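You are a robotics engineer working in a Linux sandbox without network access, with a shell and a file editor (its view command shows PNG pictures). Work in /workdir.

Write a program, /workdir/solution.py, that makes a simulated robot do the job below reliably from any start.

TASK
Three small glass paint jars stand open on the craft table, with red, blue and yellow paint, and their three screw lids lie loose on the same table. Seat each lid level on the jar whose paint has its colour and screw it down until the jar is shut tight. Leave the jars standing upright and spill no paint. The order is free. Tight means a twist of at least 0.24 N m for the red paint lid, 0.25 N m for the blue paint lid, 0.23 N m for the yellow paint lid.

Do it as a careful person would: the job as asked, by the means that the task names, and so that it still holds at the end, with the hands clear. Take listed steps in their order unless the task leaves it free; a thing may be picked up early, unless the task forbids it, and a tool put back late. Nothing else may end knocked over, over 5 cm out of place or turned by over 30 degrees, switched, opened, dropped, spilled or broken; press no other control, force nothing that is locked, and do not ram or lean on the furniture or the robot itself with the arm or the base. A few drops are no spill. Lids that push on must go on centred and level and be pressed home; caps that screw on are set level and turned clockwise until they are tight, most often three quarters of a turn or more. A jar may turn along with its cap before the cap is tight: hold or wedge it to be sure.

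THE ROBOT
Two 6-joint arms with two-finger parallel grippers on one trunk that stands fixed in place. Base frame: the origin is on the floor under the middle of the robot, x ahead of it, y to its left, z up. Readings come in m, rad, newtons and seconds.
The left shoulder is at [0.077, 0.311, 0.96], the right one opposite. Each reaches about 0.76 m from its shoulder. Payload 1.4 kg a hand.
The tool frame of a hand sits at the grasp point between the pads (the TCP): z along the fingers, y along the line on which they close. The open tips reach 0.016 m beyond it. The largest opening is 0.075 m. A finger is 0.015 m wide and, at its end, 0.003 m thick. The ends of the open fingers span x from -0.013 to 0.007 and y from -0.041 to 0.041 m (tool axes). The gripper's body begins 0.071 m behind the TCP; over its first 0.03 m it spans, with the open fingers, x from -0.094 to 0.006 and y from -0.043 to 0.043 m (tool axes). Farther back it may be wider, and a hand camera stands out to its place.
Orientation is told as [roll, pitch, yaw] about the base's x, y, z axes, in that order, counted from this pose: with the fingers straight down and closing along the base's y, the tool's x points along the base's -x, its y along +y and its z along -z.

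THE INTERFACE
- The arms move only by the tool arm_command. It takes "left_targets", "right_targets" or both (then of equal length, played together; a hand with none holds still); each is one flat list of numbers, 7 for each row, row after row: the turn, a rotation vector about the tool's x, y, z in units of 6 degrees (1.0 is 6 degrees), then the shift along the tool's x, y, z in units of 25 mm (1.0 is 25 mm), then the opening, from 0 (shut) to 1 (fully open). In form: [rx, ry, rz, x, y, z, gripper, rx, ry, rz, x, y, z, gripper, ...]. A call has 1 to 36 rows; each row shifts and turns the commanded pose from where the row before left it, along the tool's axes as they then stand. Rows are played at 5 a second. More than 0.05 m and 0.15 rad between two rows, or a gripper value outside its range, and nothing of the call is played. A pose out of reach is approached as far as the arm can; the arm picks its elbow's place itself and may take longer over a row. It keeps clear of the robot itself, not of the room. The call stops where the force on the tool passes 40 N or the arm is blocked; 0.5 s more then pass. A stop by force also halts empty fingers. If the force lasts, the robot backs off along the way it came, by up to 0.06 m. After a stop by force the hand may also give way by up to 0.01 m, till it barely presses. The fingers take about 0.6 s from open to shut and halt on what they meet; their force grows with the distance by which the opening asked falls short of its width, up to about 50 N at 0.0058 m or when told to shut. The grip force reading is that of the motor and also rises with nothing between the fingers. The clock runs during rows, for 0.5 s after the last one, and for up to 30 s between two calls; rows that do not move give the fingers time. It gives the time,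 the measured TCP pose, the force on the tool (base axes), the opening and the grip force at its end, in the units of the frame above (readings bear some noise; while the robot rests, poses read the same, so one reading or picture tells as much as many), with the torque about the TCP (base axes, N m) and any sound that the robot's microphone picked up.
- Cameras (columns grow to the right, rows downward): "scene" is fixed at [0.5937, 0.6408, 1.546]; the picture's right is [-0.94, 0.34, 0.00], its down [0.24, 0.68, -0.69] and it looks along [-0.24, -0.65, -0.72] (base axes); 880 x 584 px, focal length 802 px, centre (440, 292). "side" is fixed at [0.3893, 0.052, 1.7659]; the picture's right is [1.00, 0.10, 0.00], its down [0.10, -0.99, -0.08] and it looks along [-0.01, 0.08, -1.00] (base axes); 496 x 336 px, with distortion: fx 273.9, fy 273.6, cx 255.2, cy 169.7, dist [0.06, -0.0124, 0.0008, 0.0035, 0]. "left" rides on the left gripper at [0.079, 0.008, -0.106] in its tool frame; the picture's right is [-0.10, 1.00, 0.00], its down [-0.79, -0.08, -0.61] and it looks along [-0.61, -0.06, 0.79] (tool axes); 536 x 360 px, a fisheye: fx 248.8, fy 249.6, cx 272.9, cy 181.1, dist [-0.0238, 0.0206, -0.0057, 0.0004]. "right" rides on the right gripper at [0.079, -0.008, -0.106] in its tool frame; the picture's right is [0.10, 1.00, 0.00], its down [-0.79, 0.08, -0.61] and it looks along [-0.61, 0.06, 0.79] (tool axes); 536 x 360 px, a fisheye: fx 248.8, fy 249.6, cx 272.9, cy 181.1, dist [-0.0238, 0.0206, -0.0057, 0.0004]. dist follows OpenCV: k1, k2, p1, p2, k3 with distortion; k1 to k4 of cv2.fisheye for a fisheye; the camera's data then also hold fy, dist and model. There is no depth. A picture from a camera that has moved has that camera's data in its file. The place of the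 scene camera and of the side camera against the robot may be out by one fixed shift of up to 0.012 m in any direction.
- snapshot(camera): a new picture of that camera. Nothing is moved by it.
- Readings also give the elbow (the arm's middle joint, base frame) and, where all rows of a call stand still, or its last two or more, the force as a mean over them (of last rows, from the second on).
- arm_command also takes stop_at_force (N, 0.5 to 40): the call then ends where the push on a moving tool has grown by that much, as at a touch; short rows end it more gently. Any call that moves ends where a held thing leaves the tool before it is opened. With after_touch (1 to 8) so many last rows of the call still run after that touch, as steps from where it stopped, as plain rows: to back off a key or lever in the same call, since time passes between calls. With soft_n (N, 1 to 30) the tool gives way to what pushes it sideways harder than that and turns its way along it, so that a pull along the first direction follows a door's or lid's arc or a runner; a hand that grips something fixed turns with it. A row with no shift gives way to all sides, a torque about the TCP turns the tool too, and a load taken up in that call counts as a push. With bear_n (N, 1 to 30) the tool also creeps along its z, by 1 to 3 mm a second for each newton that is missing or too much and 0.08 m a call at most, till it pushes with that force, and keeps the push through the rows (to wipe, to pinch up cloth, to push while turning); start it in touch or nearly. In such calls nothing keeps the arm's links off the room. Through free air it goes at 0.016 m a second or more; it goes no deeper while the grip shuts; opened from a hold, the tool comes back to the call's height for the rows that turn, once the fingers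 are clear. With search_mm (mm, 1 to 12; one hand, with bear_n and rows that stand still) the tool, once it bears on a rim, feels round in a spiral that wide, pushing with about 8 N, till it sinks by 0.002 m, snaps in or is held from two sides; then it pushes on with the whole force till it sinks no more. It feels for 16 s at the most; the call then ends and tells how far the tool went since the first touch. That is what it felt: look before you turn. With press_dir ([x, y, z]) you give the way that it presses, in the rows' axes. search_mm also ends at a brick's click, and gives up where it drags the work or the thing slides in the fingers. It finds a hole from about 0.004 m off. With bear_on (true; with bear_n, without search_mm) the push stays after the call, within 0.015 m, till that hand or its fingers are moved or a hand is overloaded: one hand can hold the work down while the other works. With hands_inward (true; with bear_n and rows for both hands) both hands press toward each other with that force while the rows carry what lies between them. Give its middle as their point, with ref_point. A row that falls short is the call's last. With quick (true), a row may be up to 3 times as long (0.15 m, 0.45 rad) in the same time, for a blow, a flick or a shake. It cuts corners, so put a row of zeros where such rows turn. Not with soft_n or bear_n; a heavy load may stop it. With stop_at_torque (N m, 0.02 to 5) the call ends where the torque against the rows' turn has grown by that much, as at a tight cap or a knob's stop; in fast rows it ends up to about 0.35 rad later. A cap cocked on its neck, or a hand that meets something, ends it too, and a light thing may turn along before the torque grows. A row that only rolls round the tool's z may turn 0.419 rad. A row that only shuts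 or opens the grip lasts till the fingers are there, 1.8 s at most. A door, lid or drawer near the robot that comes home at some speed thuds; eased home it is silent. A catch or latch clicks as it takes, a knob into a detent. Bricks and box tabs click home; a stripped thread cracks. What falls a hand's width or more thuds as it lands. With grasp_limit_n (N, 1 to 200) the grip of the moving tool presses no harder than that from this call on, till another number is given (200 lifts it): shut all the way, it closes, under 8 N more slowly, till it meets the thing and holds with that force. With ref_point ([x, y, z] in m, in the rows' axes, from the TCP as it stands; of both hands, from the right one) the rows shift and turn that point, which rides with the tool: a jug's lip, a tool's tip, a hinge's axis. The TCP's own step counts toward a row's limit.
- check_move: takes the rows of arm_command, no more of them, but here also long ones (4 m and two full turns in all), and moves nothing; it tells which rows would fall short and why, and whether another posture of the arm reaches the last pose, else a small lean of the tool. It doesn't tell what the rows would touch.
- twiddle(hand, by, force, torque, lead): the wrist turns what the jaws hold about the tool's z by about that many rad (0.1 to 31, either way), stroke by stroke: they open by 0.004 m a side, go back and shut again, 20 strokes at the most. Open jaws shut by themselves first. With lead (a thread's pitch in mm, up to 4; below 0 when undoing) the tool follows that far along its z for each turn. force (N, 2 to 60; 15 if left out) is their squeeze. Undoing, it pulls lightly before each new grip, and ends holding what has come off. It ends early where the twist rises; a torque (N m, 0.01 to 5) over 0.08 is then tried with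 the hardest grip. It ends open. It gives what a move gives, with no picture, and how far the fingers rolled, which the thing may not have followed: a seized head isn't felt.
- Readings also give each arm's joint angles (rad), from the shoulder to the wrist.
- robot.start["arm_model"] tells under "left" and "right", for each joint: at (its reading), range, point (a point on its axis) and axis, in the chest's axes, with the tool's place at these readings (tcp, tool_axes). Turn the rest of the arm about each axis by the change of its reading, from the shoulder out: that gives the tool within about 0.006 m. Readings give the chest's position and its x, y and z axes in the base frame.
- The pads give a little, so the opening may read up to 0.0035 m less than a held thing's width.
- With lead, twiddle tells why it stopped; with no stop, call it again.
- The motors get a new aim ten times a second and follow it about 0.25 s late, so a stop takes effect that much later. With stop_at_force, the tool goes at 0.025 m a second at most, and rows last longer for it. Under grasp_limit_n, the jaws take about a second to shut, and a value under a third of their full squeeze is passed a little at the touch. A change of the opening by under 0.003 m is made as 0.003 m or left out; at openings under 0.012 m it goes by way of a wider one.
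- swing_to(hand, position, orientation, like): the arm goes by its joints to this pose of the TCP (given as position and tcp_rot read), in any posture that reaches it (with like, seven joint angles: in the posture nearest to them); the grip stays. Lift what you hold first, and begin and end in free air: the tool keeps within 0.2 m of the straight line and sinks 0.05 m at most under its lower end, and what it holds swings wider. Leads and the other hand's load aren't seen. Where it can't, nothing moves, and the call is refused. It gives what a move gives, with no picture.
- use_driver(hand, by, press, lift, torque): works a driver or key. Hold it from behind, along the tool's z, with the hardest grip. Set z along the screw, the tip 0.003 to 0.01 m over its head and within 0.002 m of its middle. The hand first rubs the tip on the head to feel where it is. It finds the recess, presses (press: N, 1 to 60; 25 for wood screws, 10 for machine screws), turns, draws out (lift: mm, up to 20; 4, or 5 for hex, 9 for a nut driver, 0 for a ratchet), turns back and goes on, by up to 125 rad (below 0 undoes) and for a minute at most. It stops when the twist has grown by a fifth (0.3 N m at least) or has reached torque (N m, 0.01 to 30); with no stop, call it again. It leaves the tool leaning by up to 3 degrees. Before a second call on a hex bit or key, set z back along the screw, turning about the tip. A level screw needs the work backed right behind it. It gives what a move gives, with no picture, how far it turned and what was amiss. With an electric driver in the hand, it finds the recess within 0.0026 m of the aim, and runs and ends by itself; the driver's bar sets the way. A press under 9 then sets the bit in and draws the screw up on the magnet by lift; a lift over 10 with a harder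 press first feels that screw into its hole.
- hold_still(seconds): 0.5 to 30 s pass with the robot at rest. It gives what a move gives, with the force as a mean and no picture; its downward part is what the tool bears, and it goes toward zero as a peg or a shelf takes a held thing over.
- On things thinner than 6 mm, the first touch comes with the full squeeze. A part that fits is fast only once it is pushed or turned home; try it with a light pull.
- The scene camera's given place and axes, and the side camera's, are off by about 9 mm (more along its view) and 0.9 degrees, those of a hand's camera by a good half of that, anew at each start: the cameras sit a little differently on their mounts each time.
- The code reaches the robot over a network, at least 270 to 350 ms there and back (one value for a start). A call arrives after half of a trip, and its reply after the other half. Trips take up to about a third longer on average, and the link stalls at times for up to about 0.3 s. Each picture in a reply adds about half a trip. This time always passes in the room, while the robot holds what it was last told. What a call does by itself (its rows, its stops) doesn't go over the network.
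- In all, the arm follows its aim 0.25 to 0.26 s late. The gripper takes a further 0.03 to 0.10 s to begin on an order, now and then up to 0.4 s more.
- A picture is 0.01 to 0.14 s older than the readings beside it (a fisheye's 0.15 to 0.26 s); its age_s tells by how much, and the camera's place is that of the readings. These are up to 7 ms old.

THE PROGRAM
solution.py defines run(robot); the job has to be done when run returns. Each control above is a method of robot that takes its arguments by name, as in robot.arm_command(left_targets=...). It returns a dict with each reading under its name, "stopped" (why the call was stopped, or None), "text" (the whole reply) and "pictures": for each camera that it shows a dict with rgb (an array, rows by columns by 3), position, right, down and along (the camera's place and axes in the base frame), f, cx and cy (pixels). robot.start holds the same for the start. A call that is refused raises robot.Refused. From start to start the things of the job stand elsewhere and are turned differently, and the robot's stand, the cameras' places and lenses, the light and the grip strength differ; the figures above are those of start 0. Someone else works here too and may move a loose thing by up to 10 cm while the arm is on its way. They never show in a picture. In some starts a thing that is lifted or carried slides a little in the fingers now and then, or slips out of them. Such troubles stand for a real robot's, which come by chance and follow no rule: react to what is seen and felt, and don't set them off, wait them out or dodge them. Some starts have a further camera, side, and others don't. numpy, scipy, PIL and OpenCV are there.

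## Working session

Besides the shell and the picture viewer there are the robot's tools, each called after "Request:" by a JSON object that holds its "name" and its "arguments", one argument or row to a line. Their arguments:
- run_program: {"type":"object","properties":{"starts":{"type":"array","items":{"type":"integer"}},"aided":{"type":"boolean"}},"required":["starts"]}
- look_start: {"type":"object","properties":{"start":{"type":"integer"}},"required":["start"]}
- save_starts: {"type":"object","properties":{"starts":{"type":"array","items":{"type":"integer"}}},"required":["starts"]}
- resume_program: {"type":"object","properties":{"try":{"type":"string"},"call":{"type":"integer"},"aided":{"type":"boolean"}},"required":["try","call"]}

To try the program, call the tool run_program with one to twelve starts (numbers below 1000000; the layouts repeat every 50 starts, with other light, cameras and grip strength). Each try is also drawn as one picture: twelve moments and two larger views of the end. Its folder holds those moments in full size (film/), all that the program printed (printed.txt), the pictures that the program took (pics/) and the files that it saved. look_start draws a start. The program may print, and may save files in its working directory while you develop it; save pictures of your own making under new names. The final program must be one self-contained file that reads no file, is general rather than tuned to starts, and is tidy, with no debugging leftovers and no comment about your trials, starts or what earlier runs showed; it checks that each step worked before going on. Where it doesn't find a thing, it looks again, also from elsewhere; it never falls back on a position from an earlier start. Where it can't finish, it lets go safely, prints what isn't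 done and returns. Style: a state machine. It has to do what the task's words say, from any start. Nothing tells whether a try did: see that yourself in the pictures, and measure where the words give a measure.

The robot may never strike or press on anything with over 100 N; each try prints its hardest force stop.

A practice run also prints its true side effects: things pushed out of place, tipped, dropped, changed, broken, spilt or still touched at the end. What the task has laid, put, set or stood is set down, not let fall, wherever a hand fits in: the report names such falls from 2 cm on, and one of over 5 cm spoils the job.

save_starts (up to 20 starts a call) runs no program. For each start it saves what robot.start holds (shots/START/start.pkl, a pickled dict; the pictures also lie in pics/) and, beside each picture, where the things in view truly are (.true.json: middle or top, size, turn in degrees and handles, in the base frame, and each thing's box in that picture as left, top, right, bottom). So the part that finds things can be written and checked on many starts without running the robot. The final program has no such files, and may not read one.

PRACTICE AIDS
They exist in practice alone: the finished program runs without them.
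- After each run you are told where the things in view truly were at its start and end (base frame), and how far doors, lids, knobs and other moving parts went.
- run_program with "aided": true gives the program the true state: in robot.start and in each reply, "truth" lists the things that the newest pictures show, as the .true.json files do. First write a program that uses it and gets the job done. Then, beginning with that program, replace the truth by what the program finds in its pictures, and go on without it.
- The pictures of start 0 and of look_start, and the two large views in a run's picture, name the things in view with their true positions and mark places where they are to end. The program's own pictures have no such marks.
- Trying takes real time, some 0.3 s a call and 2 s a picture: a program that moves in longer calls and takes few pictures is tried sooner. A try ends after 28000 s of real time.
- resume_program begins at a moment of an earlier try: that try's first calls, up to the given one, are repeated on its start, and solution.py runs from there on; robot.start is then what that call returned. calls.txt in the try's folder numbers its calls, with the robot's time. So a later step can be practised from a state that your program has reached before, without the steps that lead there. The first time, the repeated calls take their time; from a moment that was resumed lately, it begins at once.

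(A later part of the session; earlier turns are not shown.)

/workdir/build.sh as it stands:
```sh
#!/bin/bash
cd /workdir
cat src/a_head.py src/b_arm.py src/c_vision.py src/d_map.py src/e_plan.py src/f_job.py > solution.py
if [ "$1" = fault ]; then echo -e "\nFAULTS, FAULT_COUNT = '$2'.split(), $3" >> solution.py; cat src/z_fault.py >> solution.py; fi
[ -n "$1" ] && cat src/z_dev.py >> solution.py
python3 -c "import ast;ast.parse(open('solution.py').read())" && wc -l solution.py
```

```bash
cd /workdir && cat src/f_job.py
```

```text
# ----------------------------------------------------------------------------------------- the job

class Job:
    """The state machine. Each state does one step, checks it and returns the next state."""

    # Poses of the left hand as x, y, z, heading and tilt; the right hand's are their mirror images.
    # Those that it looks from count x from the table's edge.
    PARK = (0.27, 0.42, 1.02, 0, 12)
    SURVEY = [(0.02, 0.10, 1.00, 0, 0), (0.09, 0.15, 0.95, -35, 15), (0.10, 0.12, 0.95, 25, -10), (0.14, 0.10, 0.95, 0, 30)]
    SEARCH = [(0.12, 0.28, 0.98, 0, 10), (0.17, 0.12, 0.98, -20, 10), (0.06, 0.04, 0.98, -30, 0), (0.22, 0.25, 0.95, 30, 10)]

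    # The way of the lid's near inner edge, as its advance on the neck's near side, its rise over the rim
    # and the lid's lean: down behind the neck, up against it, level, and home.
    HOOK = [(-0.0055, -0.0025, HOOK_TILT), (0.004, -0.0035, HOOK_TILT), (0.004, -0.004, HOOK_TILT / 2),
            (0.0035, -0.005, 0), (0.003, -0.012, 0)]
    LID_EDGE = np.array([-0.0205, 0, 0])        # that edge, from the middle of the lid's foot

    PATIENCE = 10                   # troubles with one colour before it is given up
    TIGHT = 0.42                    # N m; well over what any of the lids asks for
    SQUEEZE = 21                    # N; the pads then slip on a shut lid before anything is strained
    LEAST_TURN = 180                # a lid that binds sooner sits askew

    def __init__(self, robot):
        self.robot = robot
        self.arms = [Arm(robot, 'right'), Arm(robot, 'left')]
        self.map = Map(self.arms)
        self.plan = Planner(self.map)
        self.homes, self.turners, self.tight = {}, {}, set()
        self.turned, self.troubles = Counter(), Counter()
        self.colour = self.trip = self.in_hand = self.station = None
        self.edge_views = []

    @property
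    def jar(self):
        return self.map.jars[self.colour]

    @property
    def lid(self):
        return self.map.lids[self.colour]

    @property
    def lifts(self):
        """How high a jar may be carried: over other things only as a last resort."""
        return LIFTS if self.troubles[self.colour] >= Impasse.weight else LIFTS[:1]

    def run(self):
        state = self.survey
        while state:
            try:
                state = state()
            except (Trouble, self.robot.Refused) as trouble:
                print(f'{state.__name__}: {trouble}')
                self.troubles[self.colour] += getattr(trouble, 'weight', 1)
                state = self.recover if sum(self.troubles.values()) < 5 * self.PATIENCE else self.report

    # ---- small steps

    def go(self, arm, goal):
        arm.play(self.plan.route(arm, goal))

    def visit(self, arm, x, y, z, heading, tilt):
        goal = Pose(np.array([x, arm.side * y, z]), tool_axes(arm.side * heading, tilt))
        if length(arm.pose.p - goal.p) > 0.04 or length(turn_vector(arm.pose.seeing(goal).R)) > 0.2:
            self.go(arm, goal)

    def look_out(self, arm, depth, *pose):
        self.visit(arm, np.clip(self.map.edge or 0.28, 0.26, 0.38) + depth, *pose)

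    def make_way_for(self, arm):
        self.visit(self.plan.partner(arm), *self.PARK)

    def picture(self, arm):
        arm.come_to_rest()
        return View(self.robot.snapshot(camera=arm.name)['pictures'][arm.name], arm)

    def look(self, arm):
        if self.map.views[-1] not in self.edge_views:
            self.map.views[-1].forget_image()
        self.map.take_in(self.picture(arm))

    def look_at(self, thing, arm):
        """Where the thing's foot is seen; anything that has been moved spoils the plan."""
        before = {other: self.map.foot(other) for other in self.map.things if other.site}
        self.look(arm)
        for other, foot in before.items():
            if length(self.map.foot(other) - foot) > (0.012 if other is thing else 0.025):
                raise Trouble(f'{other} is no longer where it was')
        if thing.seen is not None:
            return thing.seen
        if thing.kind == 'lid' and not thing.missing:
            return self.map.foot(thing)         # a jar stands in the line of sight
        thing.missing = True
        raise Trouble(f'{thing} cannot be made out')

    @staticmethod
    def holds(arm, thing):
        return abs(arm.width - (2 * thing.radius - 0.0013)) < 0.003

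    def check_hold(self, arm):
        if not self.holds(arm, arm.held):
            raise Trouble(f'{arm.held} is not in the fingers')

    @staticmethod
    def reach_round(arm, thing, goal, height):
        """Lines the open hand up at this height over the goal, and lowers it round the thing."""
        arm.settle(goal.raised(height))
        arm.move(goal, step=0.008)
        if length(arm.pose.p - goal.p) > 0.009:
            raise Trouble(f'the fingers did not get down round {thing}')
        if arm.pose.p[2] - goal.p[2] > 0.002:
            arm.move(goal.raised(-0.001))

    def pick_up(self, thing):
        """Takes the thing as the trip says, looking at it on the way down."""
        grasp, foot = self.trip.grasp, self.map.foot(thing)
        arm = grasp.arm
        self.make_way_for(arm)
        arm.opening = grasp.opening
        self.go(arm, self.plan.overhead(arm, grasp.pose(foot)))
        foot = self.look_at(thing, arm)
        if thing.kind == 'lid':
            arm.move(grasp.pose(foot).raised(0.04))
            foot = self.look_at(thing, arm)
        self.reach_round(arm, thing, grasp.pose(foot), 0.022 if thing.kind == 'lid' else 0.055)
        arm.grip(0)
        self.in_hand = arm.pose.seeing(Pose(foot, heading_axes(grasp.heading(foot))))
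        self.in_hand.p[1] = 0
        arm.held, thing.on_table = thing, False
        self.check_hold(arm)

    def carry(self):
        """Carries the held thing along the trip's path, feeling after each stretch that it is still there."""
        grasp, lift, path = self.trip
        arm = grasp.arm
        arm.move(arm.pose.raised(lift), step=0.005)
        for first in range(0, len(path), 7):
            self.check_hold(arm)
            arm.follow([self.hand_at(place + lift * UP, grasp.heading(place)) for place in path[first:first + 7]])
        self.check_hold(arm)

    def hand_at(self, foot, heading):
        """The tool's pose that has the held thing upright on this foot."""
        return Pose(foot, heading_axes(heading)).carrying(self.in_hand.inverse())

    def put_down(self, foot):
        grasp = self.trip.grasp
        grasp.arm.move(self.hand_at(foot - 0.002 * UP, grasp.heading(foot)), step=0.004, touching=True)
        self.let_go(grasp.arm, grasp.opening)

    def put_aside(self, arm):
        """Sets a held jar down where it is, and a held lid on the nearest free place."""
        foot = np.r_[arm.pose.point(self.in_hand.p)[:2], self.map.top]
        if arm.held.kind == 'lid':
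            foot = self.plan.free_foot(arm.held, self.trip.grasp, foot)
            over = self.hand_at(foot + 0.007 * UP, self.trip.grasp.heading(foot))
            self.go(arm, over)
            if length(arm.pose.p - over.p) > 0.015:
                raise Trouble(f'{arm.held} does not get down to the table')
        self.put_down(foot)

    def let_go(self, arm, opening):
        """Opens the fingers, if anything is between them, and draws the hand straight up."""
        if arm.held:
            arm.held.expect_at(arm.pose.point(self.in_hand.p))
            arm.held.on_table, arm.held = True, None
        if 0.01 < arm.width < opening - 0.003:
            arm.grip(opening)
        arm.move(self.plan.overhead(arm, arm.pose))

    def check_lid(self, arm):
        """Makes sure by the newest picture that the held lid has not slid."""
        view, middle = self.map.views[-1], arm.mount.local(self.in_hand.point(MIDDLE['lid'] * UP))
        sighting = match(view, self.colour, 'lid', view.tool.carrying(self.in_hand), self.map.hidden_from(view, self.lid))
        if not sighting or length(length(middle) * unit(sighting.point) - middle) > 0.006:
            raise Trouble(f'{self.lid} has slid in the fingers')

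    def lifts_jar(self, arm):
        """Raises the lid a little, and tells whether its thread has caught so that the jar comes along."""
        def jar_in_picture():
            view = self.picture(arm)
            return match(view, self.colour, 'capped', view.tool.carrying(under_lid), view.covered())

        start, under_lid = arm.pose, Pose(self.in_hand.point((MIDDLE['lid'] - LID_SEATED) * UP), self.in_hand.R)
        before = jar_in_picture()
        arm.move(start.raised(0.016), step=0.005)
        after = jar_in_picture()
        caught = before and after and after.misfit < before.misfit + 0.03 and length(after.point - before.point) < 0.003
        if caught:
            arm.move(start.raised(-0.002), step=0.004, touching=True)
        return caught

    def grip_jar(self, foot, height):
        """Lowers the holding hand from this height till its fingertips graze the table, and grips."""
        holder, goal = self.station.holder, holding_pose(foot, self.station.heading, self.station.tilt)
        self.reach_round(holder, self.jar, goal.raised(0.004), height)
        holder.move(goal.raised(-0.0055), step=0.004, touching=True)
        if holder.pose.p[2] > goal.p[2] + 0.006:
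            raise Trouble(f'the fingers did not get down to the foot of {self.jar}')
        holder.grip(0)

    def take_lid(self, foot, swing, squeeze):
        """Brings the turning hand round the seated lid and grips it."""
        turner, start = self.station.turner, turning_pose(foot, self.station.heading + swing)
        turner.opening = STROKE_OPENING
        turner.settle(start, angle=0.12, pivot=start.local(foot))
        turner.grip(0, squeeze)
        if turner.width < 2 * NECK_RADIUS:
            self.jar.kind, self.lid.on_table, self.lid.missing = 'jar', True, True
            self.jar.expect_at(foot)
        if not self.holds(turner, self.lid):
            raise Trouble(f'{self.lid} is not in the fingers')

    def swing_lid(self, foot, first, last):
        turner, goal = self.station.turner, turning_pose(foot - 0.0007 * UP, self.station.heading + last)
        turner.move(goal, pivot=goal.local(foot), touching=True)
        self.turned[self.colour] += first - last

    def stroke(self, foot, swing, squeeze, twists):
        """Turns the lid on, in short steps once it resists. Tells whether it has got firm."""
        turner, firm = self.station.turner, False
        self.take_lid(foot, swing, squeeze)
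        while swing > -STROKE and not firm:
            resists = twists and twists[-1] > min(twists) + 0.1
            last = max(swing - (6 if resists else STROKE), -STROKE)
            self.swing_lid(foot, swing, last)
            twists.append(turner.twist)
            swing, firm = last, turner.twist > np.clip(min(twists), 0.05, 0.15) + self.TIGHT
        turner.grip(STROKE_OPENING)
        return firm

    # ---- the states

    def survey(self):
        """Finds the table's edge, each camera's mount from its fingers, and then the things."""
        views = []
        for arm in self.arms:
            self.make_way_for(arm)
            for opening, pose in zip((FULL_OPENING, FULL_OPENING, 0.03, 0.03), self.SURVEY):
                arm.opening = opening
                self.look_out(arm, *pose)
                views.append(self.picture(arm))
                if self.map.edge is None:
                    self.map.find_edge(views[-1:])
            arm.mount = find_mount(views[-4:])
        if self.map.edge is None:
            raise Trouble("the table's edge is not in view")
        self.edge_views = views[::4]
        self.map.find_edge(self.edge_views)
        self.map.lay_out(views)
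        return self.choose

    def choose(self):
        """Picks the colour to work on and the step that it needs next."""
        if not self.edge_views:
            return self.survey if self.troubles[None] < 3 else self.finish
        self.map.find_edge(self.edge_views)
        if self.wanted():
            return self.search
        colours = [colour for colour in HUES if not self.is_done(colour) and self.troubles[colour] < self.PATIENCE]
        if not colours:
            return self.finish
        self.colour = min(colours, key=lambda colour: (self.troubles[colour] // Impasse.weight, colour != self.colour))
        self.plan.whim = 0.15 if self.troubles[self.colour] else 0.0
        if self.colour in self.tight:
            return self.return_jar
        turner = self.turners.get(self.colour)
        self.station = turner and self.plan.station(turner, self.jar, self.map.foot(self.jar), 0.003)
        if not self.station:
            return self.bring_jar
        return self.fetch_lid if self.lid.on_table else self.hold_jar

    def wanted(self):
        return [thing for thing in self.map.things if thing.missing and self.troubles[thing.colour] < self.PATIENCE]

    def is_done(self, colour):
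        jar = self.map.jars[colour]
        if colour not in self.tight or jar.missing:
            return False
        return colour not in self.homes or length(self.map.foot(jar) - self.homes[colour]) < 0.04

    def search(self):
        """Looks for what is missing: from near its last place, then from all over the table."""
        site = self.wanted()[0].site
        near = site.place - [self.map.edge + 0.05, 0, 0] if site else np.zeros(3)
        for arm in sorted(self.arms, key=lambda arm: -arm.side * near[1]):
            self.make_way_for(arm)
            arm.opening = FULL_OPENING
            for pose in sorted(self.SEARCH + self.SURVEY[:2], key=lambda pose: np.hypot(pose[0] - near[0], arm.side * pose[1] - near[1])):
                self.look_out(arm, *pose)
                self.look(arm)
                if not self.wanted():
                    return self.choose
        for thing in self.wanted():
            print(f'search: {thing} cannot be found')
            self.troubles[thing.colour] += Impasse.weight
        return self.choose

    def bring_jar(self):
        """Stands the jar by the table's edge, where one hand can hold it from the side."""
        jar, foot = self.jar, self.map.foot(self.jar)
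        wanted = self.map.foot(self.lid) if self.lid.on_table else foot
        for turner in sorted(self.arms, key=lambda arm: length(arm.pivots[0] - wanted)):
            self.turners[self.colour] = turner
            goals, here = self.plan.work_places(turner, jar), self.plan.station(turner, jar, foot, 0.008)
            if here and all(2 * self.plan.doubt(here) < goal[2] + 0.15 for goal in goals):
                return self.choose
            self.trip = self.plan.trip(jar, goals, self.arms, self.lifts)
            if self.trip:
                return self.move_jar
        raise Impasse(f'there is no way to bring {jar} to the edge')

    def return_jar(self):
        goals = self.plan.places_round(self.jar, self.homes[self.colour], 0, 0.03)
        self.trip = self.plan.trip(self.jar, goals, self.arms, self.lifts)
        if not self.trip:
            raise Impasse(f'there is no way to take {self.jar} back')
        return self.move_jar

    def move_jar(self):
        self.pick_up(self.jar)
        self.homes.setdefault(self.colour, self.map.foot(self.jar))
        self.carry()
        self.put_down(self.trip.path[-1])
        self.look_at(self.jar, self.trip.grasp.arm)
        return self.choose

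    def fetch_lid(self):
        """Carries the lid to the jar's side. One that is hard to reach is set down nearer and taken anew."""
        lid, turner = self.lid, self.station.turner
        goals = self.plan.places_round(lid, self.map.foot(self.jar), 0.06, 0.12)
        self.trip = self.plan.trip(lid, goals, [turner], steepest=21)
        if self.trip and self.plan.hook_heading(self.trip.grasp, self.jar) is not None:
            self.pick_up(lid)
            self.carry()
            return self.seat_lid
        handy = np.array([self.map.edge + 0.12, turner.side * 0.1, self.map.top])
        self.trip = self.plan.trip(lid, self.plan.places_round(lid, handy, 0, 0.1, apart=0.09), self.arms)
        if not self.trip or length(self.trip.path[-1] - self.map.foot(lid)) < 0.02:
            raise Impasse(f'there is no way to take {lid}')
        self.pick_up(lid)
        self.carry()
        self.put_down(self.trip.path[-1])
        self.look_at(lid, self.trip.grasp.arm)
        return self.choose

    def seat_lid(self):
        """Hooks the leaning lid's near edge behind the neck, levels the lid and presses it down."""
        arm, jar, lid = self.trip.grasp.arm, self.jar, self.lid
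        heading = self.plan.hook_heading(self.trip.grasp, jar)
        if heading is None:
            raise Trouble(f'there is no room to bring {lid} over its jar')
        ahead, foot = heading_axes(heading)[:, 0], self.map.foot(jar)

        def hand(advance, rise, lean):
            edge = foot + (advance - NECK_RADIUS) * ahead + (JAR_HEIGHT + rise) * UP
            return Pose.placing(self.LID_EDGE, edge, heading_axes(heading, lean)).carrying(self.in_hand.inverse())

        arm.move(self.plan.overhead(arm, arm.pose))
        self.check_hold(arm)
        arm.move(hand(-0.008, 0.034, HOOK_TILT))
        self.check_hold(arm)
        foot = self.look_at(jar, arm)
        self.check_lid(arm)
        pivot = self.in_hand.point(self.LID_EDGE)
        arm.settle(hand(-0.016, 0.013, HOOK_TILT), step=0.006)
        for advance, rise, lean in self.HOOK:
            goal = hand(advance, rise, lean)
            arm.move(goal, step=0.004, angle=0.04, pivot=pivot, touching=advance > 0)
            off = arm.pose.point(pivot) - goal.point(pivot)
            if lean and off @ ahead > 0.006:
                arm.move(hand(-0.003, 0.02, lean), step=0.006)
                raise Trouble(f'{lid} drags its jar along')
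        self.check_hold(arm)
        height = arm.pose.point(self.in_hand.point(MIDDLE['lid'] * UP))[2] - foot[2]
        if height > LID_SEATED + 0.0035 and not self.lifts_jar(arm):
            raise Trouble(f'{lid} does not go over the neck')
        arm.held, jar.kind, self.turned[self.colour] = None, 'capped', 0
        jar.expect_at(arm.pose.point(self.in_hand.p))
        self.let_go(arm, self.trip.grasp.opening)
        arm.move(arm.pose.raised(0.02))
        self.look_at(jar, arm)
        return self.choose

    def hold_jar(self):
        """Grips the jar from the side with the other hand, and farther in if only the fingertips have it."""
        _, holder, heading, tilt, _ = self.station
        self.make_way_for(holder)
        holder.opening = FULL_OPENING
        self.go(holder, holding_pose(self.map.foot(self.jar), heading, tilt).raised(0.078))
        foot = self.look_at(self.jar, holder)
        try:
            self.grip_jar(foot, 0.065)
            if holder.width < 2 * JAR_RADIUS - 0.0026:
                holder.grip(FULL_OPENING)
                self.grip_jar(foot + 0.009 * heading_axes(heading)[:, 0], 0)
            if not self.holds(holder, self.jar):
                raise Trouble(f'{self.jar} is not in the fingers')
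        except Trouble:
            self.plan.shunned.append(self.map.foot(self.jar))
            raise
        return self.screw_lid

    def screw_lid(self):
        """Turns the lid clockwise, stroke by stroke, until two strokes in a row meet a firm twist."""
        turner, heading = self.station.turner, self.station.heading
        turner.opening = STROKE_OPENING + 0.008
        self.go(turner, turning_pose(self.map.foot(self.jar), heading).raised(0.04))
        foot = self.look_at(self.jar, turner)
        self.reach_round(turner, self.lid, turning_pose(foot, heading), 0.02)
        twists, firm = [], 0
        for count in range(12):
            sunk = min(self.turned[self.colour] / 270, 1) * (LID_SEATED - LID_SHUT)
            squeeze = self.SQUEEZE + 5 * max(count - 7, 0)
            firm = firm + 1 if self.stroke(foot - sunk * UP, 10 if firm else STROKE, squeeze, twists) else 0
            if firm == 2 and self.turned[self.colour] < self.LEAST_TURN:
                return self.turn_back
            if firm == 2:
                self.tight.add(self.colour)
                return self.release_jar
        raise Trouble(f'{self.lid} does not get tight')

    def turn_back(self):
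        """Undoes a lid that binds too soon, till it has dropped into its thread's start."""
        while self.turned[self.colour] > -2 * STROKE:
            self.take_lid(self.map.foot(self.jar), -STROKE, 2 * self.SQUEEZE)
            self.swing_lid(self.map.foot(self.jar), -STROKE, STROKE)
            self.station.turner.grip(STROKE_OPENING)
        self.turned[self.colour] = 0
        raise Trouble(f'{self.lid} binds too soon')

    def release_jar(self):
        turner, holder = self.station[:2]
        self.let_go(turner, STROKE_OPENING)
        self.make_way_for(holder)
        holder.grip(FULL_OPENING)
        holder.move(holder.pose.raised(0.083), step=0.01)
        self.look_at(self.jar, holder)
        return self.choose

    def recover(self):
        """Sets down what is held, and takes both hands up and away."""
        for arm in sorted(self.arms, key=lambda arm: -arm.pose.p[2]):
            if arm.held and self.holds(arm, arm.held):
                with suppress(Trouble):
                    self.put_aside(arm)
            elif arm.held:
                arm.held.missing = True
            self.let_go(arm, min(arm.width + 0.018, FULL_OPENING) if arm.opening == 0 else 0)
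            if self.plan.partner(arm).pose.p[2] < self.map.top + 0.05:
                self.visit(arm, *self.PARK)
        return self.choose

    def finish(self):
        for arm in self.arms:
            self.visit(arm, *self.PARK)
        return self.report

    def report(self):
        for colour, jar in self.map.jars.items():
            if colour not in self.tight:
                print(f'Not done: {jar} is not shut tight.')
            elif not self.is_done(colour):
                print(f'Not done: {jar} is shut tight, but was not seen back in its place.')
            else:
                print(f'Done: {jar} is shut tight.')


def run(robot):
    Job(robot).run()
```

```bash
cd /workdir && cat src/z_fault.py src/z_dev.py; cat sm.sh c11.py
```

```text
# ======================================================================== fault injection (development only)
_plain_job = Job


class Job(_plain_job):
    """Injects emulated troubles; which ones follows from the start's readings."""
    def __init__(self, robot):
        super().__init__(robot)
        self.rng = np.random.default_rng(int(abs(robot.start['left_position'][1] * 1e4) + abs(robot.start['right_position'][0] * 1e7)))
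        self.faults = {c: list(self.rng.choice(FAULTS, FAULT_COUNT, replace=False)) for c in HUES}
        print('FAULTS', {c: [str(x) for x in f] for c, f in self.faults.items()})

    def due(self, name):
        if name in self.faults.get(self.colour, ()):
            self.faults[self.colour].remove(name)
            print('FAULT', name, self.colour)
            return True

    def displace(self, thing, low, high):
        for _ in range(200):
            a = self.rng.uniform(0, 2 * np.pi)
            place = thing.site.place[:2] + self.rng.uniform(low, high) * np.array([np.cos(a), np.sin(a)])
            if self.plan.free_places(thing, [place], 0.06) and 0.035 < self.map.depth(place) < 0.26:
                print('   believed', thing, (place - thing.site.place[:2]) * 1e3)
                return thing.expect_at(place)

    def drop(self, arm):
        arm.command([0, 0, 0, 0, 0, 0, (arm.width + 0.008) / FULL_OPENING])
        if arm.held.kind == 'lid' and arm.pose.p[2] < self.map.top + 0.05:
            arm.command([0, 0, 0, 0, 0, -0.5, (arm.width) / FULL_OPENING])
            arm.command([0, 0, 0, 0, 0, 0, 0])
            arm.command([0, 0, 0, 0, 0, 0.4, 0])
        else:
            arm.command([0, 0, 0, 0, 0, 0, 0])

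    def bring_jar(self):
        if self.due('jar_moved'):
            self.displace(self.jar, 0.02, 0.1)
        return super().bring_jar()

    def fetch_lid(self):
        if self.due('lid_moved'):
            self.displace(self.lid, 0.02, 0.1)
        elif self.due('jar_moved_seat'):
            self.displace(self.jar, 0.02, 0.06)
        return super().fetch_lid()

    def return_jar(self):
        if self.due('jar_moved_back'):
            self.displace(self.jar, 0.02, 0.1)
        return super().return_jar()

    def hold_jar(self):
        if self.due('jar_moved_hold'):
            self.displace(self.jar, 0.015, 0.04)
        return super().hold_jar()

    def seat_lid(self):
        arm = self.trip.grasp.arm
        if self.due('lid_drop_low'):
            self.drop(arm)
        elif self.due('lid_slide'):
            self.in_hand.p[2] -= 0.004
            self.in_hand.p[0] += 0.007
        return super().seat_lid()

    def check_lid(self, arm):
        super().check_lid(arm)
        if self.due('lid_drop_high'):
            self.drop(arm)
        elif self.due('seat_aside'):
            self.in_hand.p[1] += self.rng.choice([-0.007, 0.007])
        elif self.due('seat_far'):
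            self.in_hand.p[0] += 0.010
        elif self.due('seat_high'):
            self.in_hand.p[2] += 0.007

    def grip_jar(self, foot, height):
        if height and self.due('hold_short'):
            foot = foot - 0.011 * heading_axes(self.station.heading)[:, 0]
        return super().grip_jar(foot, height)

    def screw_lid(self):
        self.LEAST_TURN = 400 if self.due('binds') else 180
        return super().screw_lid()


# ======================================================================== development wrapper only
import pickle, time, traceback
np.set_printoptions(precision=1, suppress=True, linewidth=200)


class Spy:
    def __init__(self, robot):
        self.robot, self.start, self.Refused, self.log = robot, robot.start, robot.Refused, [('start', {}, robot.start)]
        self.last, self.truth = robot.start, {}
        self.keep(robot.start)

    def keep(self, r):
        self.fresh = {t['name']: t for t in r.get('truth', [])}
        self.truth.update(self.fresh)

    def __getattr__(self, name):
        def call(**kw):
            r = getattr(self.robot, name)(**kw)
            self.log.append((name, kw, r))
            if name == 'snapshot':
                self.keep(r)
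            elif 'time_s' in r:
                self.last = r
                extra = [l for l in r['text'].split('\n') if not l.startswith(('time_s', 'left_', 'right_', 'chest', 'right joints', 'left joints')) and l.strip()]
                if extra and DEV_EXTRA:
                    print(f'   #{len(self.log) - 1}', ' | '.join(extra)[:260])
            return r
        return call


DEV_EXTRA = True
import builtins
_log = open('dev.txt', 'w')


def print(*a, **k):
    k.pop('file', None)
    builtins.print(*a, **k, file=_log, flush=True)


def true_name(t):
    return f"{t.colour} paint {'lid' if t.kind == 'lid' else 'jar'}"


def run(robot):
    spy = Spy(robot)
    job = Job(spy)

    def traced(name):
        f = getattr(job, name)
        def g():
            print(f'[{spy.last["time_s"]:.0f}s #{len(spy.log) - 1}] {name} {job.colour}')
            return f()
        g.__name__ = name
        setattr(job, name, g)
    for n in 'survey search bring_jar return_jar move_jar fetch_lid seat_lid hold_jar screw_lid turn_back release_jar recover finish'.split():
        traced(n)
    take = job.map.take_in

    def take_in(view):
        take(view)
        o = f'   look#{len(spy.log) - 1} {view.arm.name[0]} top {job.map.top * 1e3:.1f} edge {job.map.edge * 1e3:.0f}'
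        for t in job.map.things:
            if t.colour == job.colour or t.missing:
                g, tr = view.sightings.get(t, (0, None))[1], spy.truth.get(true_name(t))
                o += f' | {t.colour[0]}{t.kind[0]}{"?" if t.missing else ""} '
                if g:
                    o += f'{(t.seen - (np.r_[tr["centre"][:2], 0.76] if tr else 0)) * 1e3} m{g.misfit:.2f} v{g.shown:.1f} s{g.size:.2f}'
        if job.colour:
            for k in ('jar', 'lid'):
                tr = spy.fresh.get(f'{job.colour} paint {k}')
                if tr:
                    o += f' | T{k} {np.array(tr["centre"]) * 1e3} y{tr["yaw"]} t{tr["tilt"]}'
        print(o)
    job.map.take_in = take_in
    stroke, lifts_jar = job.stroke, job.lifts_jar

    def dev_stroke(foot, swing, squeeze, twists):
        n = len(twists)
        firm = stroke(foot, swing, squeeze, twists)
        tr = {t['name']: t for t in spy.last.get('truth', [])}
        l, j = tr.get(f'{job.colour} paint lid'), tr.get(f'{job.colour} paint jar')
        print(f'   stroke#{len(spy.log) - 1} turned {job.turned[job.colour]} {twists[n:]} {firm}', l and (l['yaw'], l['tilt'], l['centre'][2]), j and (j['yaw'], j['tilt']))
        return firm

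    def dev_check_lid(arm):
        lifts = lifts_jar(arm)
        print('   lifts_jar', lifts)
        return lifts
    job.stroke, job.lifts_jar = dev_stroke, dev_check_lid
    try:
        job.run()
    except Exception:
        print(traceback.format_exc())
        builtins.print(traceback.format_exc()[-400:])
    for a in job.arms:
        print(a.name, np.degrees(a.error), a.mount and (a.mount.p - a.given_mount.p) * 1e3)
    print('troubles', dict(job.troubles), 'cpu', round(time.process_time()))
    builtins.print('tight', len(job.tight), 'troubles', dict(job.troubles))
    _log.close()
    pickle.dump(spy.log, open('log.pkl', 'wb'))
#!/bin/bash
R=$(ls runs | grep ^$1); python3 fin.py $R; python3 ev.py $R | grep -v "slide .* jar\|googly" | awk '!/slide .* lid/ || /\[ *-?[0-9]+\. +-?[0-9]+\. +-([6-9]|[0-9][0-9])\./ || /[0-9][0-9]\. /'
for r in $R; do echo $r; grep -n -v "^\[\|^   \|^left\|^right\|^Done\|^troubles" runs/$r/dev.txt; grep "^   #" runs/$r/dev.txt | grep -v "meet the robot's body; short by 0.00\|can't take that pose from this posture; short by 0.0 m" | cut -c1-200; done
import pickle,sys,numpy as np
np.set_printoptions(precision=1,suppress=True,linewidth=200)
# c11.py run first last name...
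L=pickle.load(open(f'runs/{sys.argv[1]}/log.pkl','rb'))
for i in range(int(sys.argv[2]),int(sys.argv[3])+1):
    n,kw,r=L[i]
    tr={t['name']:t for t in r.get('truth',[])}
    o=''
    for nm in sys.argv[4:]:
        t=tr.get({'r':'red','b':'blue','y':'yellow'}[nm[0]]+' paint '+{'j':'jar','l':'lid'}[nm[1]])
        o+=f" | {nm} "+(f"{np.array(t['centre'])*1e3} y{t['yaw']:.0f} t{t['tilt']}" if t else '-')
    if n!='arm_command': print(i,n,kw,o); continue
    h='left' if 'left_targets' in kw else 'right'; rows=np.reshape(kw[h+'_targets'],(-1,7))
    ex=[l for l in r['text'].split('\n') if not l.startswith(('time_s', 'left_', 'right_', 'chest', 'right joints', 'left joints')) and l.strip()]
    print(i,h[0],f"t{r['time_s']}",len(rows),np.array(r[h+'_position'])*1e3,np.degrees(r[h+'_tcp_rot']).round(),'w',r[h+'_grip_width'],'F',r[h+'_force'],o,' '.join(ex)[:100])
```

```bash
cd /workdir && ./build.sh fault "lid_drop_high seat_aside seat_far seat_high binds" 1
```

```text
1668 solution.py
```

Request:
{"name": "run_program", "arguments": {
  "starts": [1,4,6,13,16,25],
  "aided": true
}}

```text
start 1: the program ran to its end; ended at 827 s after 454 calls; force stops 0; side effects: none; picture: runs/028_start1/film.png
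truly, at the start (base frame, m): red paint jar middle [0.494, 0.091, 0.794], turned -89.0 degrees; blue paint jar middle [0.469, -0.138, 0.794], turned -14.0 degrees; yellow paint jar middle [0.383, -0.226, 0.794], turned -4.0 degrees; yellow paint lid middle [0.46, -0.26, 0.767], turned -90.0 degrees; blue paint lid middle [0.41, -0.03, 0.767], turned -90.0 degrees; red paint lid middle [0.42, 0.12, 0.767], turned -90.0 degrees; small paper ring middle [0.691, -0.117, 0.781], its own corners [[0.697, -0.145, 0.762], [0.684, -0.143, 0.76], [0.689, -0.089, 0.76], [0.702, -0.09, 0.762]], 34% lying open
truly, at the end (base frame, m): red paint jar middle [0.32, 0.324, 0.794], turned -59.0 degrees; blue paint jar middle [0.471, -0.137, 0.794], turned -8.0 degrees; yellow paint jar middle [0.383, -0.233, 0.794], turned -5.0 degrees; yellow paint lid middle [0.383, -0.233, 0.824], turned 6.0 degrees; red paint lid middle [0.4, 0.256, 0.767], turned 175.0 degrees; blue paint lid middle [0.471, -0.137, 0.824], turned -2.0 degrees; paper beak middle [0.585, -0.515, 0.761], its own corners [[0.574, -0.501, 0.761], [0.581, -0.532, 0.761], [0.596, -0.529, 0.761], [0.589, -0.498, 0.761]], 100% lying open
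truly, parts that move: stapler top turns from -9 (shut) to -140 (open) degrees: -8.9 at the start, -8.9 to -8.9 on the way, -8.9 at the end; staple magazine turns from -7 (shut) to 2 (open) degrees: -6.6 at the start, -6.6 to -6.6 on the way, -6.6 at the end
tight 2 troubles {'blue': 1, 'red': 10}

start 4: the program ran to its end; ended at 1231 s after 592 calls; force stops 0; side effects: paint red/cap on the floor; paint blue was pushed out of place; picture: runs/028_start4/film.png
truly, at the start (base frame, m): red paint jar middle [0.498, 0.172, 0.794], turned 124.0 degrees; blue paint jar middle [0.484, -0.123, 0.794], turned 47.0 degrees; yellow paint jar middle [0.319, -0.113, 0.794], turned 55.0 degrees; yellow paint lid middle [0.46, -0.21, 0.767], turned -90.0 degrees; blue paint lid middle [0.41, 0.02, 0.767], turned -90.0 degrees; red paint lid middle [0.42, 0.17, 0.767], turned -90.0 degrees; small paper ring middle [0.691, -0.067, 0.781], its own corners [[0.697, -0.095, 0.762], [0.684, -0.093, 0.76], [0.689, -0.039, 0.76], [0.702, -0.04, 0.762]], 34% lying open
truly, at the end (base frame, m): red paint jar middle [0.325, 0.334, 0.794], turned 150.0 degrees; blue paint jar middle [0.328, 0.214, 0.794], turned 86.0 degrees; yellow paint jar middle [0.321, -0.116, 0.794], turned 48.0 degrees; blue paint lid middle [0.277, 0.317, 0.767], turned 110.0 degrees; yellow paint lid middle [0.321, -0.116, 0.824], turned 63.0 degrees; paper beak middle [0.585, -0.465, 0.761], its own corners [[0.574, -0.451, 0.761], [0.581, -0.482, 0.761], [0.596, -0.479, 0.761], [0.589, -0.448, 0.761]], 100% lying open; paper tail middle [0.59, -0.55, 0.761], its own corners [[0.581, -0.521, 0.761], [0.577, -0.569, 0.762], [0.583, -0.572, 0.762], [0.618, -0.538, 0.761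]], 100% lying open
truly, parts that move: stapler top turns from -9 (shut) to -140 (open) degrees: -8.9 at the start, -8.9 to -8.9 on the way, -8.9 at the end; staple magazine turns from -7 (shut) to 2 (open) degrees: -6.6 at the start, -6.6 to -6.6 on the way, -6.6 at the end
tight 1 troubles {'yellow': 1, 'blue': 10, 'red': 10}

start 6: the program ran to its end; ended at 1127 s after 548 calls; force stops 0; side effects: none; picture: runs/028_start6/film.png
truly, at the start (base frame, m): red paint jar middle [0.52, 0.217, 0.794], turned 82.0 degrees; blue paint jar middle [0.485, -0.051, 0.794], turned 57.0 degrees; yellow paint jar middle [0.319, -0.07, 0.794], turned 165.0 degrees; red paint lid middle [0.42, 0.22, 0.767], turned -90.0 degrees; blue paint lid middle [0.41, 0.07, 0.767], turned -90.0 degrees; yellow paint lid middle [0.46, -0.16, 0.767], turned -90.0 degrees
truly, at the end (base frame, m): red paint jar middle [0.518, 0.216, 0.794], turned 72.0 degrees; blue paint jar middle [0.329, 0.182, 0.794], turned 91.0 degrees; yellow paint jar middle [0.327, -0.328, 0.794], turned 116.0 degrees; blue paint lid middle [0.419, 0.28, 0.767], turned -166.0 degrees; red paint lid middle [0.518, 0.216, 0.824], turned 39.0 degrees; paper beak middle [0.585, -0.415, 0.761], its own corners [[0.574, -0.401, 0.761], [0.581, -0.432, 0.761], [0.596, -0.429, 0.761], [0.589, -0.398, 0.761]], 100% lying open; paper tail middle [0.59, -0.5, 0.761], its own corners [[0.581, -0.471, 0.761], [0.577, -0.519, 0.762], [0.583, -0.522, 0.762], [0.618, -0.488, 0.761]], 100% lying open
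truly, parts that move: stapler top turns from -9 (shut) to -140 (open) degrees: -8.9 at the start, -8.9 to -8.9 on the way, -8.9 at the end; staple magazine turns from -7 (shut) to 2 (open) degrees: -6.6 at the start, -6.6 to -6.6 on the way, -6.6 at the end
tight 1 troubles {'yellow': 10, 'blue': 10, 'red': 3}

start 13: the program ran to its end; ended at 920 s after 505 calls; force stops 0; side effects: paint yellow/cap on the floor; paint blue/cap is still touched; paint yellow/cap was dropped, not set down; paint blue/cap was dropped, not set down; picture: runs/028_start13/film.png
truly, at the start (base frame, m): red paint jar middle [0.551, 0.154, 0.794], turned -93.0 degrees; blue paint jar middle [0.574, -0.028, 0.794], turned 129.0 degrees; yellow paint jar middle [0.391, -0.156, 0.794], turned -135.0 degrees; blue paint lid middle [0.46, 0.02, 0.767], turned -90.0 degrees; yellow paint lid middle [0.51, -0.21, 0.767], turned -90.0 degrees; red paint lid middle [0.47, 0.17, 0.767], turned -90.0 degrees
truly, at the end (base frame, m): red paint jar middle [0.554, 0.156, 0.794], turned -88.0 degrees; blue paint jar middle [0.376, 0.178, 0.794], turned 158.0 degrees; yellow paint jar middle [0.377, -0.331, 0.794], turned -165.0 degrees; red paint lid middle [0.554, 0.156, 0.824], turned 17.0 degrees; paper beak middle [0.635, -0.465, 0.761], its own corners [[0.624, -0.451, 0.761], [0.631, -0.482, 0.761], [0.646, -0.479, 0.761], [0.639, -0.448, 0.761]], 100% lying open
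truly, parts that move: stapler top turns from -9 (shut) to -140 (open) degrees: -8.9 at the start, -8.9 to -8.9 on the way, -8.9 at the end; staple magazine turns from -7 (shut) to 2 (open) degrees: -6.6 at the start, -6.6 to -6.6 on the way, -6.6 at the end
tight 1 troubles {'yellow': 10, 'blue': 10, 'red': 1}

start 16: the program ran to its end; ended at 995 s after 525 calls; force stops 0; side effects: none; picture: runs/028_start16/film.png
truly, at the start (base frame, m): red paint jar middle [0.513, 0.186, 0.794], turned -179.0 degrees; blue paint jar middle [0.491, 0.009, 0.794], turned -155.0 degrees; yellow paint jar middle [0.383, -0.147, 0.794], turned 139.0 degrees; yellow paint lid middle [0.46, -0.21, 0.767], turned -90.0 degrees; blue paint lid middle [0.41, 0.02, 0.767], turned -90.0 degrees; red paint lid middle [0.42, 0.17, 0.767], turned -90.0 degrees; small paper ring middle [0.691, -0.067, 0.781], its own corners [[0.697, -0.095, 0.762], [0.684, -0.093, 0.76], [0.689, -0.039, 0.76], [0.702, -0.04, 0.762]], 34% lying open
truly, at the end (base frame, m): red paint jar middle [0.517, 0.185, 0.794], turned -180.0 degrees; blue paint jar middle [0.482, 0.025, 0.794], turned -155.0 degrees; yellow paint jar middle [0.385, -0.14, 0.794], turned 139.0 degrees; yellow paint lid middle [0.385, -0.14, 0.824], turned 17.0 degrees; paper beak middle [0.585, -0.465, 0.761], its own corners [[0.574, -0.451, 0.761], [0.581, -0.482, 0.761], [0.596, -0.479, 0.761], [0.589, -0.448, 0.761]], 100% lying open; red paint lid middle [0.517, 0.185, 0.824], turned 83.0 degrees; paper tail middle [0.59, -0.55, 0.761], its own corners [[0.581, -0.521, 0.761], [0.577, -0.569, 0.762], [0.583, -0.572, 0.762], [0.618, -0.538, 0.761]], 100% lying open
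truly, parts that move: stapler top turns from -9 (shut) to -140 (open) degrees: -8.9 at the start, -8.9 to -8.9 on the way, -8.9 at the end
tight 3 troubles {'yellow': 1, 'blue': 1, 'red': 1}

start 25: the program ran to its end; ended at 920 s after 495 calls; force stops 0; side effects: paint red/cap on the floor; paint blue/cap on the floor; paint yellow/cap on the floor; paint red was pushed out of place; paint red/cap was dropped, not set down; paint blue/cap was dropped, not set down; picture: runs/028_start25/film.png
truly, at the start (base frame, m): red paint jar middle [0.568, 0.063, 0.794], turned -164.0 degrees; blue paint jar middle [0.547, -0.118, 0.794], turned 117.0 degrees; yellow paint jar middle [0.392, -0.203, 0.794], turned 144.0 degrees; blue paint lid middle [0.46, -0.03, 0.767], turned -90.0 degrees; yellow paint lid middle [0.51, -0.26, 0.767], turned -90.0 degrees; red paint lid middle [0.47, 0.12, 0.767], turned -90.0 degrees
truly, at the end (base frame, m): red paint jar middle [0.375, 0.295, 0.794], turned -139.0 degrees; blue paint jar middle [0.373, -0.329, 0.794], turned 90.0 degrees; yellow paint jar middle [0.392, -0.203, 0.794], turned 144.0 degrees
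truly, parts that move: stapler top turns from -9 (shut) to -140 (open) degrees: -8.9 at the start, -8.9 to -8.9 on the way, -8.9 at the end; staple magazine turns from -7 (shut) to 2 (open) degrees: -6.6 at the start, -6.6 to -6.6 on the way, -6.6 at the end
tight 0 troubles {'yellow': 10, 'blue': 10, 'red': 10}
```

```bash
cd /workdir && for s in 1 4; do echo "=== $s"; grep -v "^   look\|^   stroke\|^   #" runs/028_start$s/dev.txt | cut -c1-170; done
```

```text
=== 1
FAULTS {'yellow': ['seat_far'], 'blue': ['seat_aside'], 'red': ['seat_high']}
[0s #0] survey None
[46s #26] bring_jar yellow
[46s #26] move_jar yellow
[81s #41] fetch_lid yellow
[101s #53] seat_lid yellow
FAULT seat_far yellow
[123s #68] hold_jar yellow
[146s #77] screw_lid yellow
[221s #118] release_jar yellow
[231s #124] return_jar yellow
[231s #124] move_jar yellow
[260s #138] bring_jar blue
[260s #138] move_jar blue
[292s #155] fetch_lid blue
[322s #171] seat_lid blue
FAULT seat_aside blue
   lifts_jar False
seat_lid: the blue lid does not go over the neck
[344s #186] recover blue
[354s #192] fetch_lid blue
[371s #203] seat_lid blue
[393s #218] hold_jar blue
[417s #228] screw_lid blue
[490s #268] release_jar blue
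[501s #274] return_jar blue
[501s #274] move_jar blue
[539s #293] bring_jar red
[539s #293] move_jar red
[574s #310] fetch_lid red
[598s #323] seat_lid red
FAULT seat_high red
seat_lid: the red jar cannot be made out
[620s #338] recover red
[623s #340] search red
search: the red jar cannot be found
[687s #377] search red
search: the red jar cannot be found
[755s #415] search red
search: the red jar cannot be found
[823s #453] finish red
Done: the yellow jar is shut tight.
Done: the blue jar is shut tight.
Not done: the red jar is not shut tight.
right [ 1.6 -1.4  0.4 -2.   1.6 -1.3  0.1  0.   0.5] [ 1.7 -0.7 -0.9]
left [-1.   0.3 -0.4  1.3  0.3  0.4  0.   0.   0.5] [ 5.3 -3.3 -1. ]
troubles {'blue': 1, 'red': 10} cpu 53
=== 4
FAULTS {'yellow': ['seat_far'], 'blue': ['seat_aside'], 'red': ['seat_aside']}
[0s #0] survey None
[44s #26] bring_jar yellow
[44s #26] move_jar yellow
[83s #42] fetch_lid yellow
[107s #55] seat_lid yellow
FAULT seat_far yellow
   lifts_jar False
seat_lid: the yellow lid does not go over the neck
[130s #70] recover yellow
[143s #76] fetch_lid yellow
[160s #87] seat_lid yellow
[182s #102] hold_jar yellow
[203s #110] screw_lid yellow
[275s #150] release_jar yellow
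[286s #156] return_jar yellow
[286s #156] move_jar yellow
[319s #172] bring_jar blue
[319s #172] move_jar blue
[356s #191] fetch_lid blue
[385s #205] seat_lid blue
FAULT seat_aside blue
   lifts_jar True
[414s #226] hold_jar blue
hold_jar: the blue jar cannot be made out
[426s #230] recover blue
[429s #232] search blue
[446s #239] hold_jar blue
hold_jar: the blue jar cannot be made out
[459s #243] recover blue
[462s #245] search blue
[479s #252] hold_jar blue
hold_jar: the blue jar cannot be made out
[492s #256] recover blue
[496s #258] search blue
[512s #265] bring_jar red
[512s #265] move_jar red
[541s #281] search red
[551s #287] fetch_lid red
[574s #301] seat_lid red
FAULT seat_aside red
   lifts_jar True
seat_lid: the red jar cannot be made out
[603s #322] recover red
[606s #324] search red
[621s #333] hold_jar red
hold_jar: the red jar cannot be made out
[636s #338] recover red
[639s #340] search red
[652s #344] hold_jar red
hold_jar: the red jar cannot be made out
[666s #349] recover red
[670s #351] search red
[682s #355] hold_jar red
hold_jar: the red jar cannot be made out
[697s #360] recover red
[701s #362] search red
[714s #366] hold_jar red
hold_jar: the red jar cannot be made out
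[728s #371] recover red
[732s #373] search red
[744s #377] hold_jar red
hold_jar: the red jar cannot be made out
[760s #382] recover red
[763s #384] search red
[776s #388] hold_jar blue
hold_jar: the blue jar cannot be made out
[787s #392] recover blue
[791s #394] search blue
[812s #404] hold_jar blue
hold_jar: the blue jar cannot be made out
[824s #408] recover blue
[827s #410] search blue
[848s #420] hold_jar blue
hold_jar: the blue jar cannot be made out
[860s #424] recover blue
[864s #426] search blue
[885s #436] hold_jar blue
hold_jar: the blue jar cannot be made out
[897s #440] recover blue
[900s #442] search blue
[921s #452] hold_jar blue
hold_jar: the blue jar cannot be made out
[933s #456] recover blue
[937s #458] search blue
[982s #481] hold_jar blue
hold_jar: the blue jar cannot be made out
[992s #484] recover blue
[995s #486] search blue
[1041s #509] bring_jar red
[1041s #509] move_jar red
move_jar: the red jar cannot be made out
[1055s #513] recover red
[1058s #515] search red
[1102s #540] bring_jar red
[1102s #540] move_jar red
move_jar: the red jar cannot be made out
[1116s #544] recover red
[1119s #546] search red
[1125s #549] hold_jar red
hold_jar: the red jar cannot be made out
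[1140s #554] recover red
[1143s #556] search red
[1190s #579] bring_jar red
[1190s #579] move_jar red
move_jar: the red jar cannot be made out
[1204s #583] recover red
[1207s #585] hold_jar blue
hold_jar: the blue jar cannot be made out
[1220s #589] recover blue
[1224s #591] finish blue
Done: the yellow jar is shut tight.
Not done: the blue jar is not shut tight.
Not done: the red jar is not shut tight.
right [ 0.1 -0.2  0.1 -0.6  0.1 -1.6  0.1  0.   0.4] [-3.3  5.1  5.7]
left [-0.  -2.1  0.6 -0.5 -0.6  2.6  0.2  0.1  0.6] [-2.7  0.2  2.6]
troubles {'yellow': 1, 'blue': 10, 'red': 10} cpu 111
```

```bash
cd /workdir && for s in 6 13 16 25; do echo "=== $s"; grep -v "^   look\|^   stroke\|^   #" runs/028_start$s/dev.txt | grep -v "^\[.*\(bring_jar\|move_jar\|release_jar\|return_jar\|hold_jar\|recover\|fetch_lid\)" | cut -c1-170; done
```

```text
=== 6
FAULTS {'yellow': ['lid_drop_high'], 'blue': ['seat_aside'], 'red': ['seat_far']}
[0s #0] survey None
[113s #56] seat_lid yellow
FAULT lid_drop_high yellow
seat_lid: the yellow lid is not in the fingers
[134s #70] search yellow
search: the yellow lid cannot be found
[198s #107] search yellow
search: the yellow lid cannot be found
[264s #145] search yellow
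search: the yellow lid cannot be found
[397s #215] seat_lid blue
FAULT seat_aside blue
   lifts_jar True
seat_lid: the blue jar cannot be made out
[430s #238] search blue
hold_jar: the blue jar cannot be made out
[452s #247] search blue
hold_jar: the blue jar cannot be made out
[481s #257] search blue
[522s #277] search red
[551s #292] seat_lid red
FAULT seat_far red
   lifts_jar False
seat_lid: the red lid does not go over the neck
[584s #314] search red
[609s #328] seat_lid red
[632s #343] search red
hold_jar: the red jar is not in the fingers
[703s #373] search red
hold_jar: the fingers did not get down to the foot of the red jar
[782s #407] search red
[806s #417] screw_lid red
hold_jar: the blue jar cannot be made out
[946s #487] search blue
hold_jar: the blue jar cannot be made out
[976s #497] search blue
hold_jar: the blue jar cannot be made out
[1005s #507] search blue
hold_jar: the blue jar cannot be made out
[1034s #517] search blue
hold_jar: the blue jar cannot be made out
[1063s #527] search blue
hold_jar: the blue jar cannot be made out
[1091s #537] search blue
hold_jar: the blue jar cannot be made out
[1120s #547] finish blue
Not done: the yellow jar is not shut tight.
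Not done: the blue jar is not shut tight.
Done: the red jar is shut tight.
right [-1.1 -0.5 -0.2  2.1 -1.  -0.3  0.1  0.1  0.2] [ 2.8 -2.8  4.4]
left [ 0.2 -0.4  0.   0.2 -2.2  1.2  0.1  0.1  0.4] [ 4.3  2.4 -1.8]
troubles {'yellow': 10, 'blue': 10, 'red': 3} cpu 101
=== 13
FAULTS {'yellow': ['lid_drop_high'], 'blue': ['lid_drop_high'], 'red': ['seat_aside']}
[0s #0] survey None
[102s #53] seat_lid yellow
FAULT lid_drop_high yellow
seat_lid: the yellow lid is not in the fingers
[124s #67] search yellow
search: the yellow lid cannot be found
[194s #107] search yellow
search: the yellow lid cannot be found
[270s #150] search yellow
search: the yellow lid cannot be found
[410s #222] seat_lid blue
FAULT lid_drop_high blue
seat_lid: the blue lid is not in the fingers
[431s #236] search blue
search: the blue lid cannot be found
[498s #275] search blue
search: the blue lid cannot be found
[570s #313] search blue
search: the blue lid cannot be found
[700s #383] seat_lid red
FAULT seat_aside red
   lifts_jar False
seat_lid: the red lid does not go over the neck
[749s #415] seat_lid red
[796s #441] screw_lid red
[914s #504] finish red
Not done: the yellow jar is not shut tight.
Not done: the blue jar is not shut tight.
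Done: the red jar is shut tight.
right [ 1.6 -1.7  0.4 -0.2  0.8 -2.9  0.1  0.1  0.4] [ 5.4 -1.3 -4.4]
left [-1.7 -0.4 -0.4  4.5 -1.5 -1.8  0.1  0.1  0.8] [ 2.  -1.4 -6.4]
troubles {'yellow': 10, 'blue': 10, 'red': 1} cpu 61
=== 16
FAULTS {'yellow': ['seat_far'], 'blue': ['seat_far'], 'red': ['binds']}
[0s #0] survey None
[105s #53] seat_lid yellow
FAULT seat_far yellow
   lifts_jar False
seat_lid: the yellow lid does not go over the neck
[155s #85] seat_lid yellow
[199s #108] screw_lid yellow
[386s #202] seat_lid blue
FAULT seat_far blue
   lifts_jar False
seat_lid: the blue lid does not go over the neck
[435s #234] seat_lid blue
[482s #259] screw_lid blue
[663s #356] seat_lid red
[710s #381] screw_lid red
FAULT binds red
[784s #422] turn_back red
turn_back: the red lid binds too soon
[868s #461] screw_lid red
[989s #524] finish red
Done: the yellow jar is shut tight.
Done: the blue jar is shut tight.
Done: the red jar is shut tight.
right [-2.8 -0.4  0.3  3.4  1.1 -2.2  0.1  0.2  0.8] [1.9 1.4 3.6]
left [ 2.8  0.1 -0.4 -2.3 -0.6  0.3  0.1 -0.   0.7] [-0.2 -0.9 -2.1]
troubles {'yellow': 1, 'blue': 1, 'red': 1} cpu 51
=== 25
FAULTS {'yellow': ['lid_drop_high'], 'blue': ['lid_drop_high'], 'red': ['lid_drop_high']}
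[0s #0] survey None
[79s #39] seat_lid yellow
FAULT lid_drop_high yellow
seat_lid: the yellow lid is not in the fingers
[102s #53] search yellow
search: the yellow lid cannot be found
[170s #91] search yellow
search: the yellow lid cannot be found
[242s #130] search yellow
search: the yellow lid cannot be found
[382s #203] seat_lid blue
FAULT lid_drop_high blue
seat_lid: the blue lid is not in the fingers
[404s #217] search blue
search: the blue lid cannot be found
[475s #256] search blue
search: the blue lid cannot be found
[549s #296] search blue
search: the blue lid cannot be found
[684s #367] seat_lid red
FAULT lid_drop_high red
seat_lid: the red lid is not in the fingers
[706s #381] search red
search: the red lid cannot be found
[774s #418] search red
search: the red lid cannot be found
[844s #456] search red
search: the red lid cannot be found
[915s #494] finish red
Not done: the yellow jar is not shut tight.
Not done: the blue jar is not shut tight.
Not done: the red jar is not shut tight.
right [ 0.7 -0.6 -0.   0.3 -0.4 -4.6  0.1  0.1  0.6] [0.1 2.7 3.4]
left [-0.7 -0.3 -0.   2.2  0.  -1.5  0.1  0.1  0.7] [-7.3  3.2  3. ]
troubles {'yellow': 10, 'blue': 10, 'red': 10} cpu 67
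```

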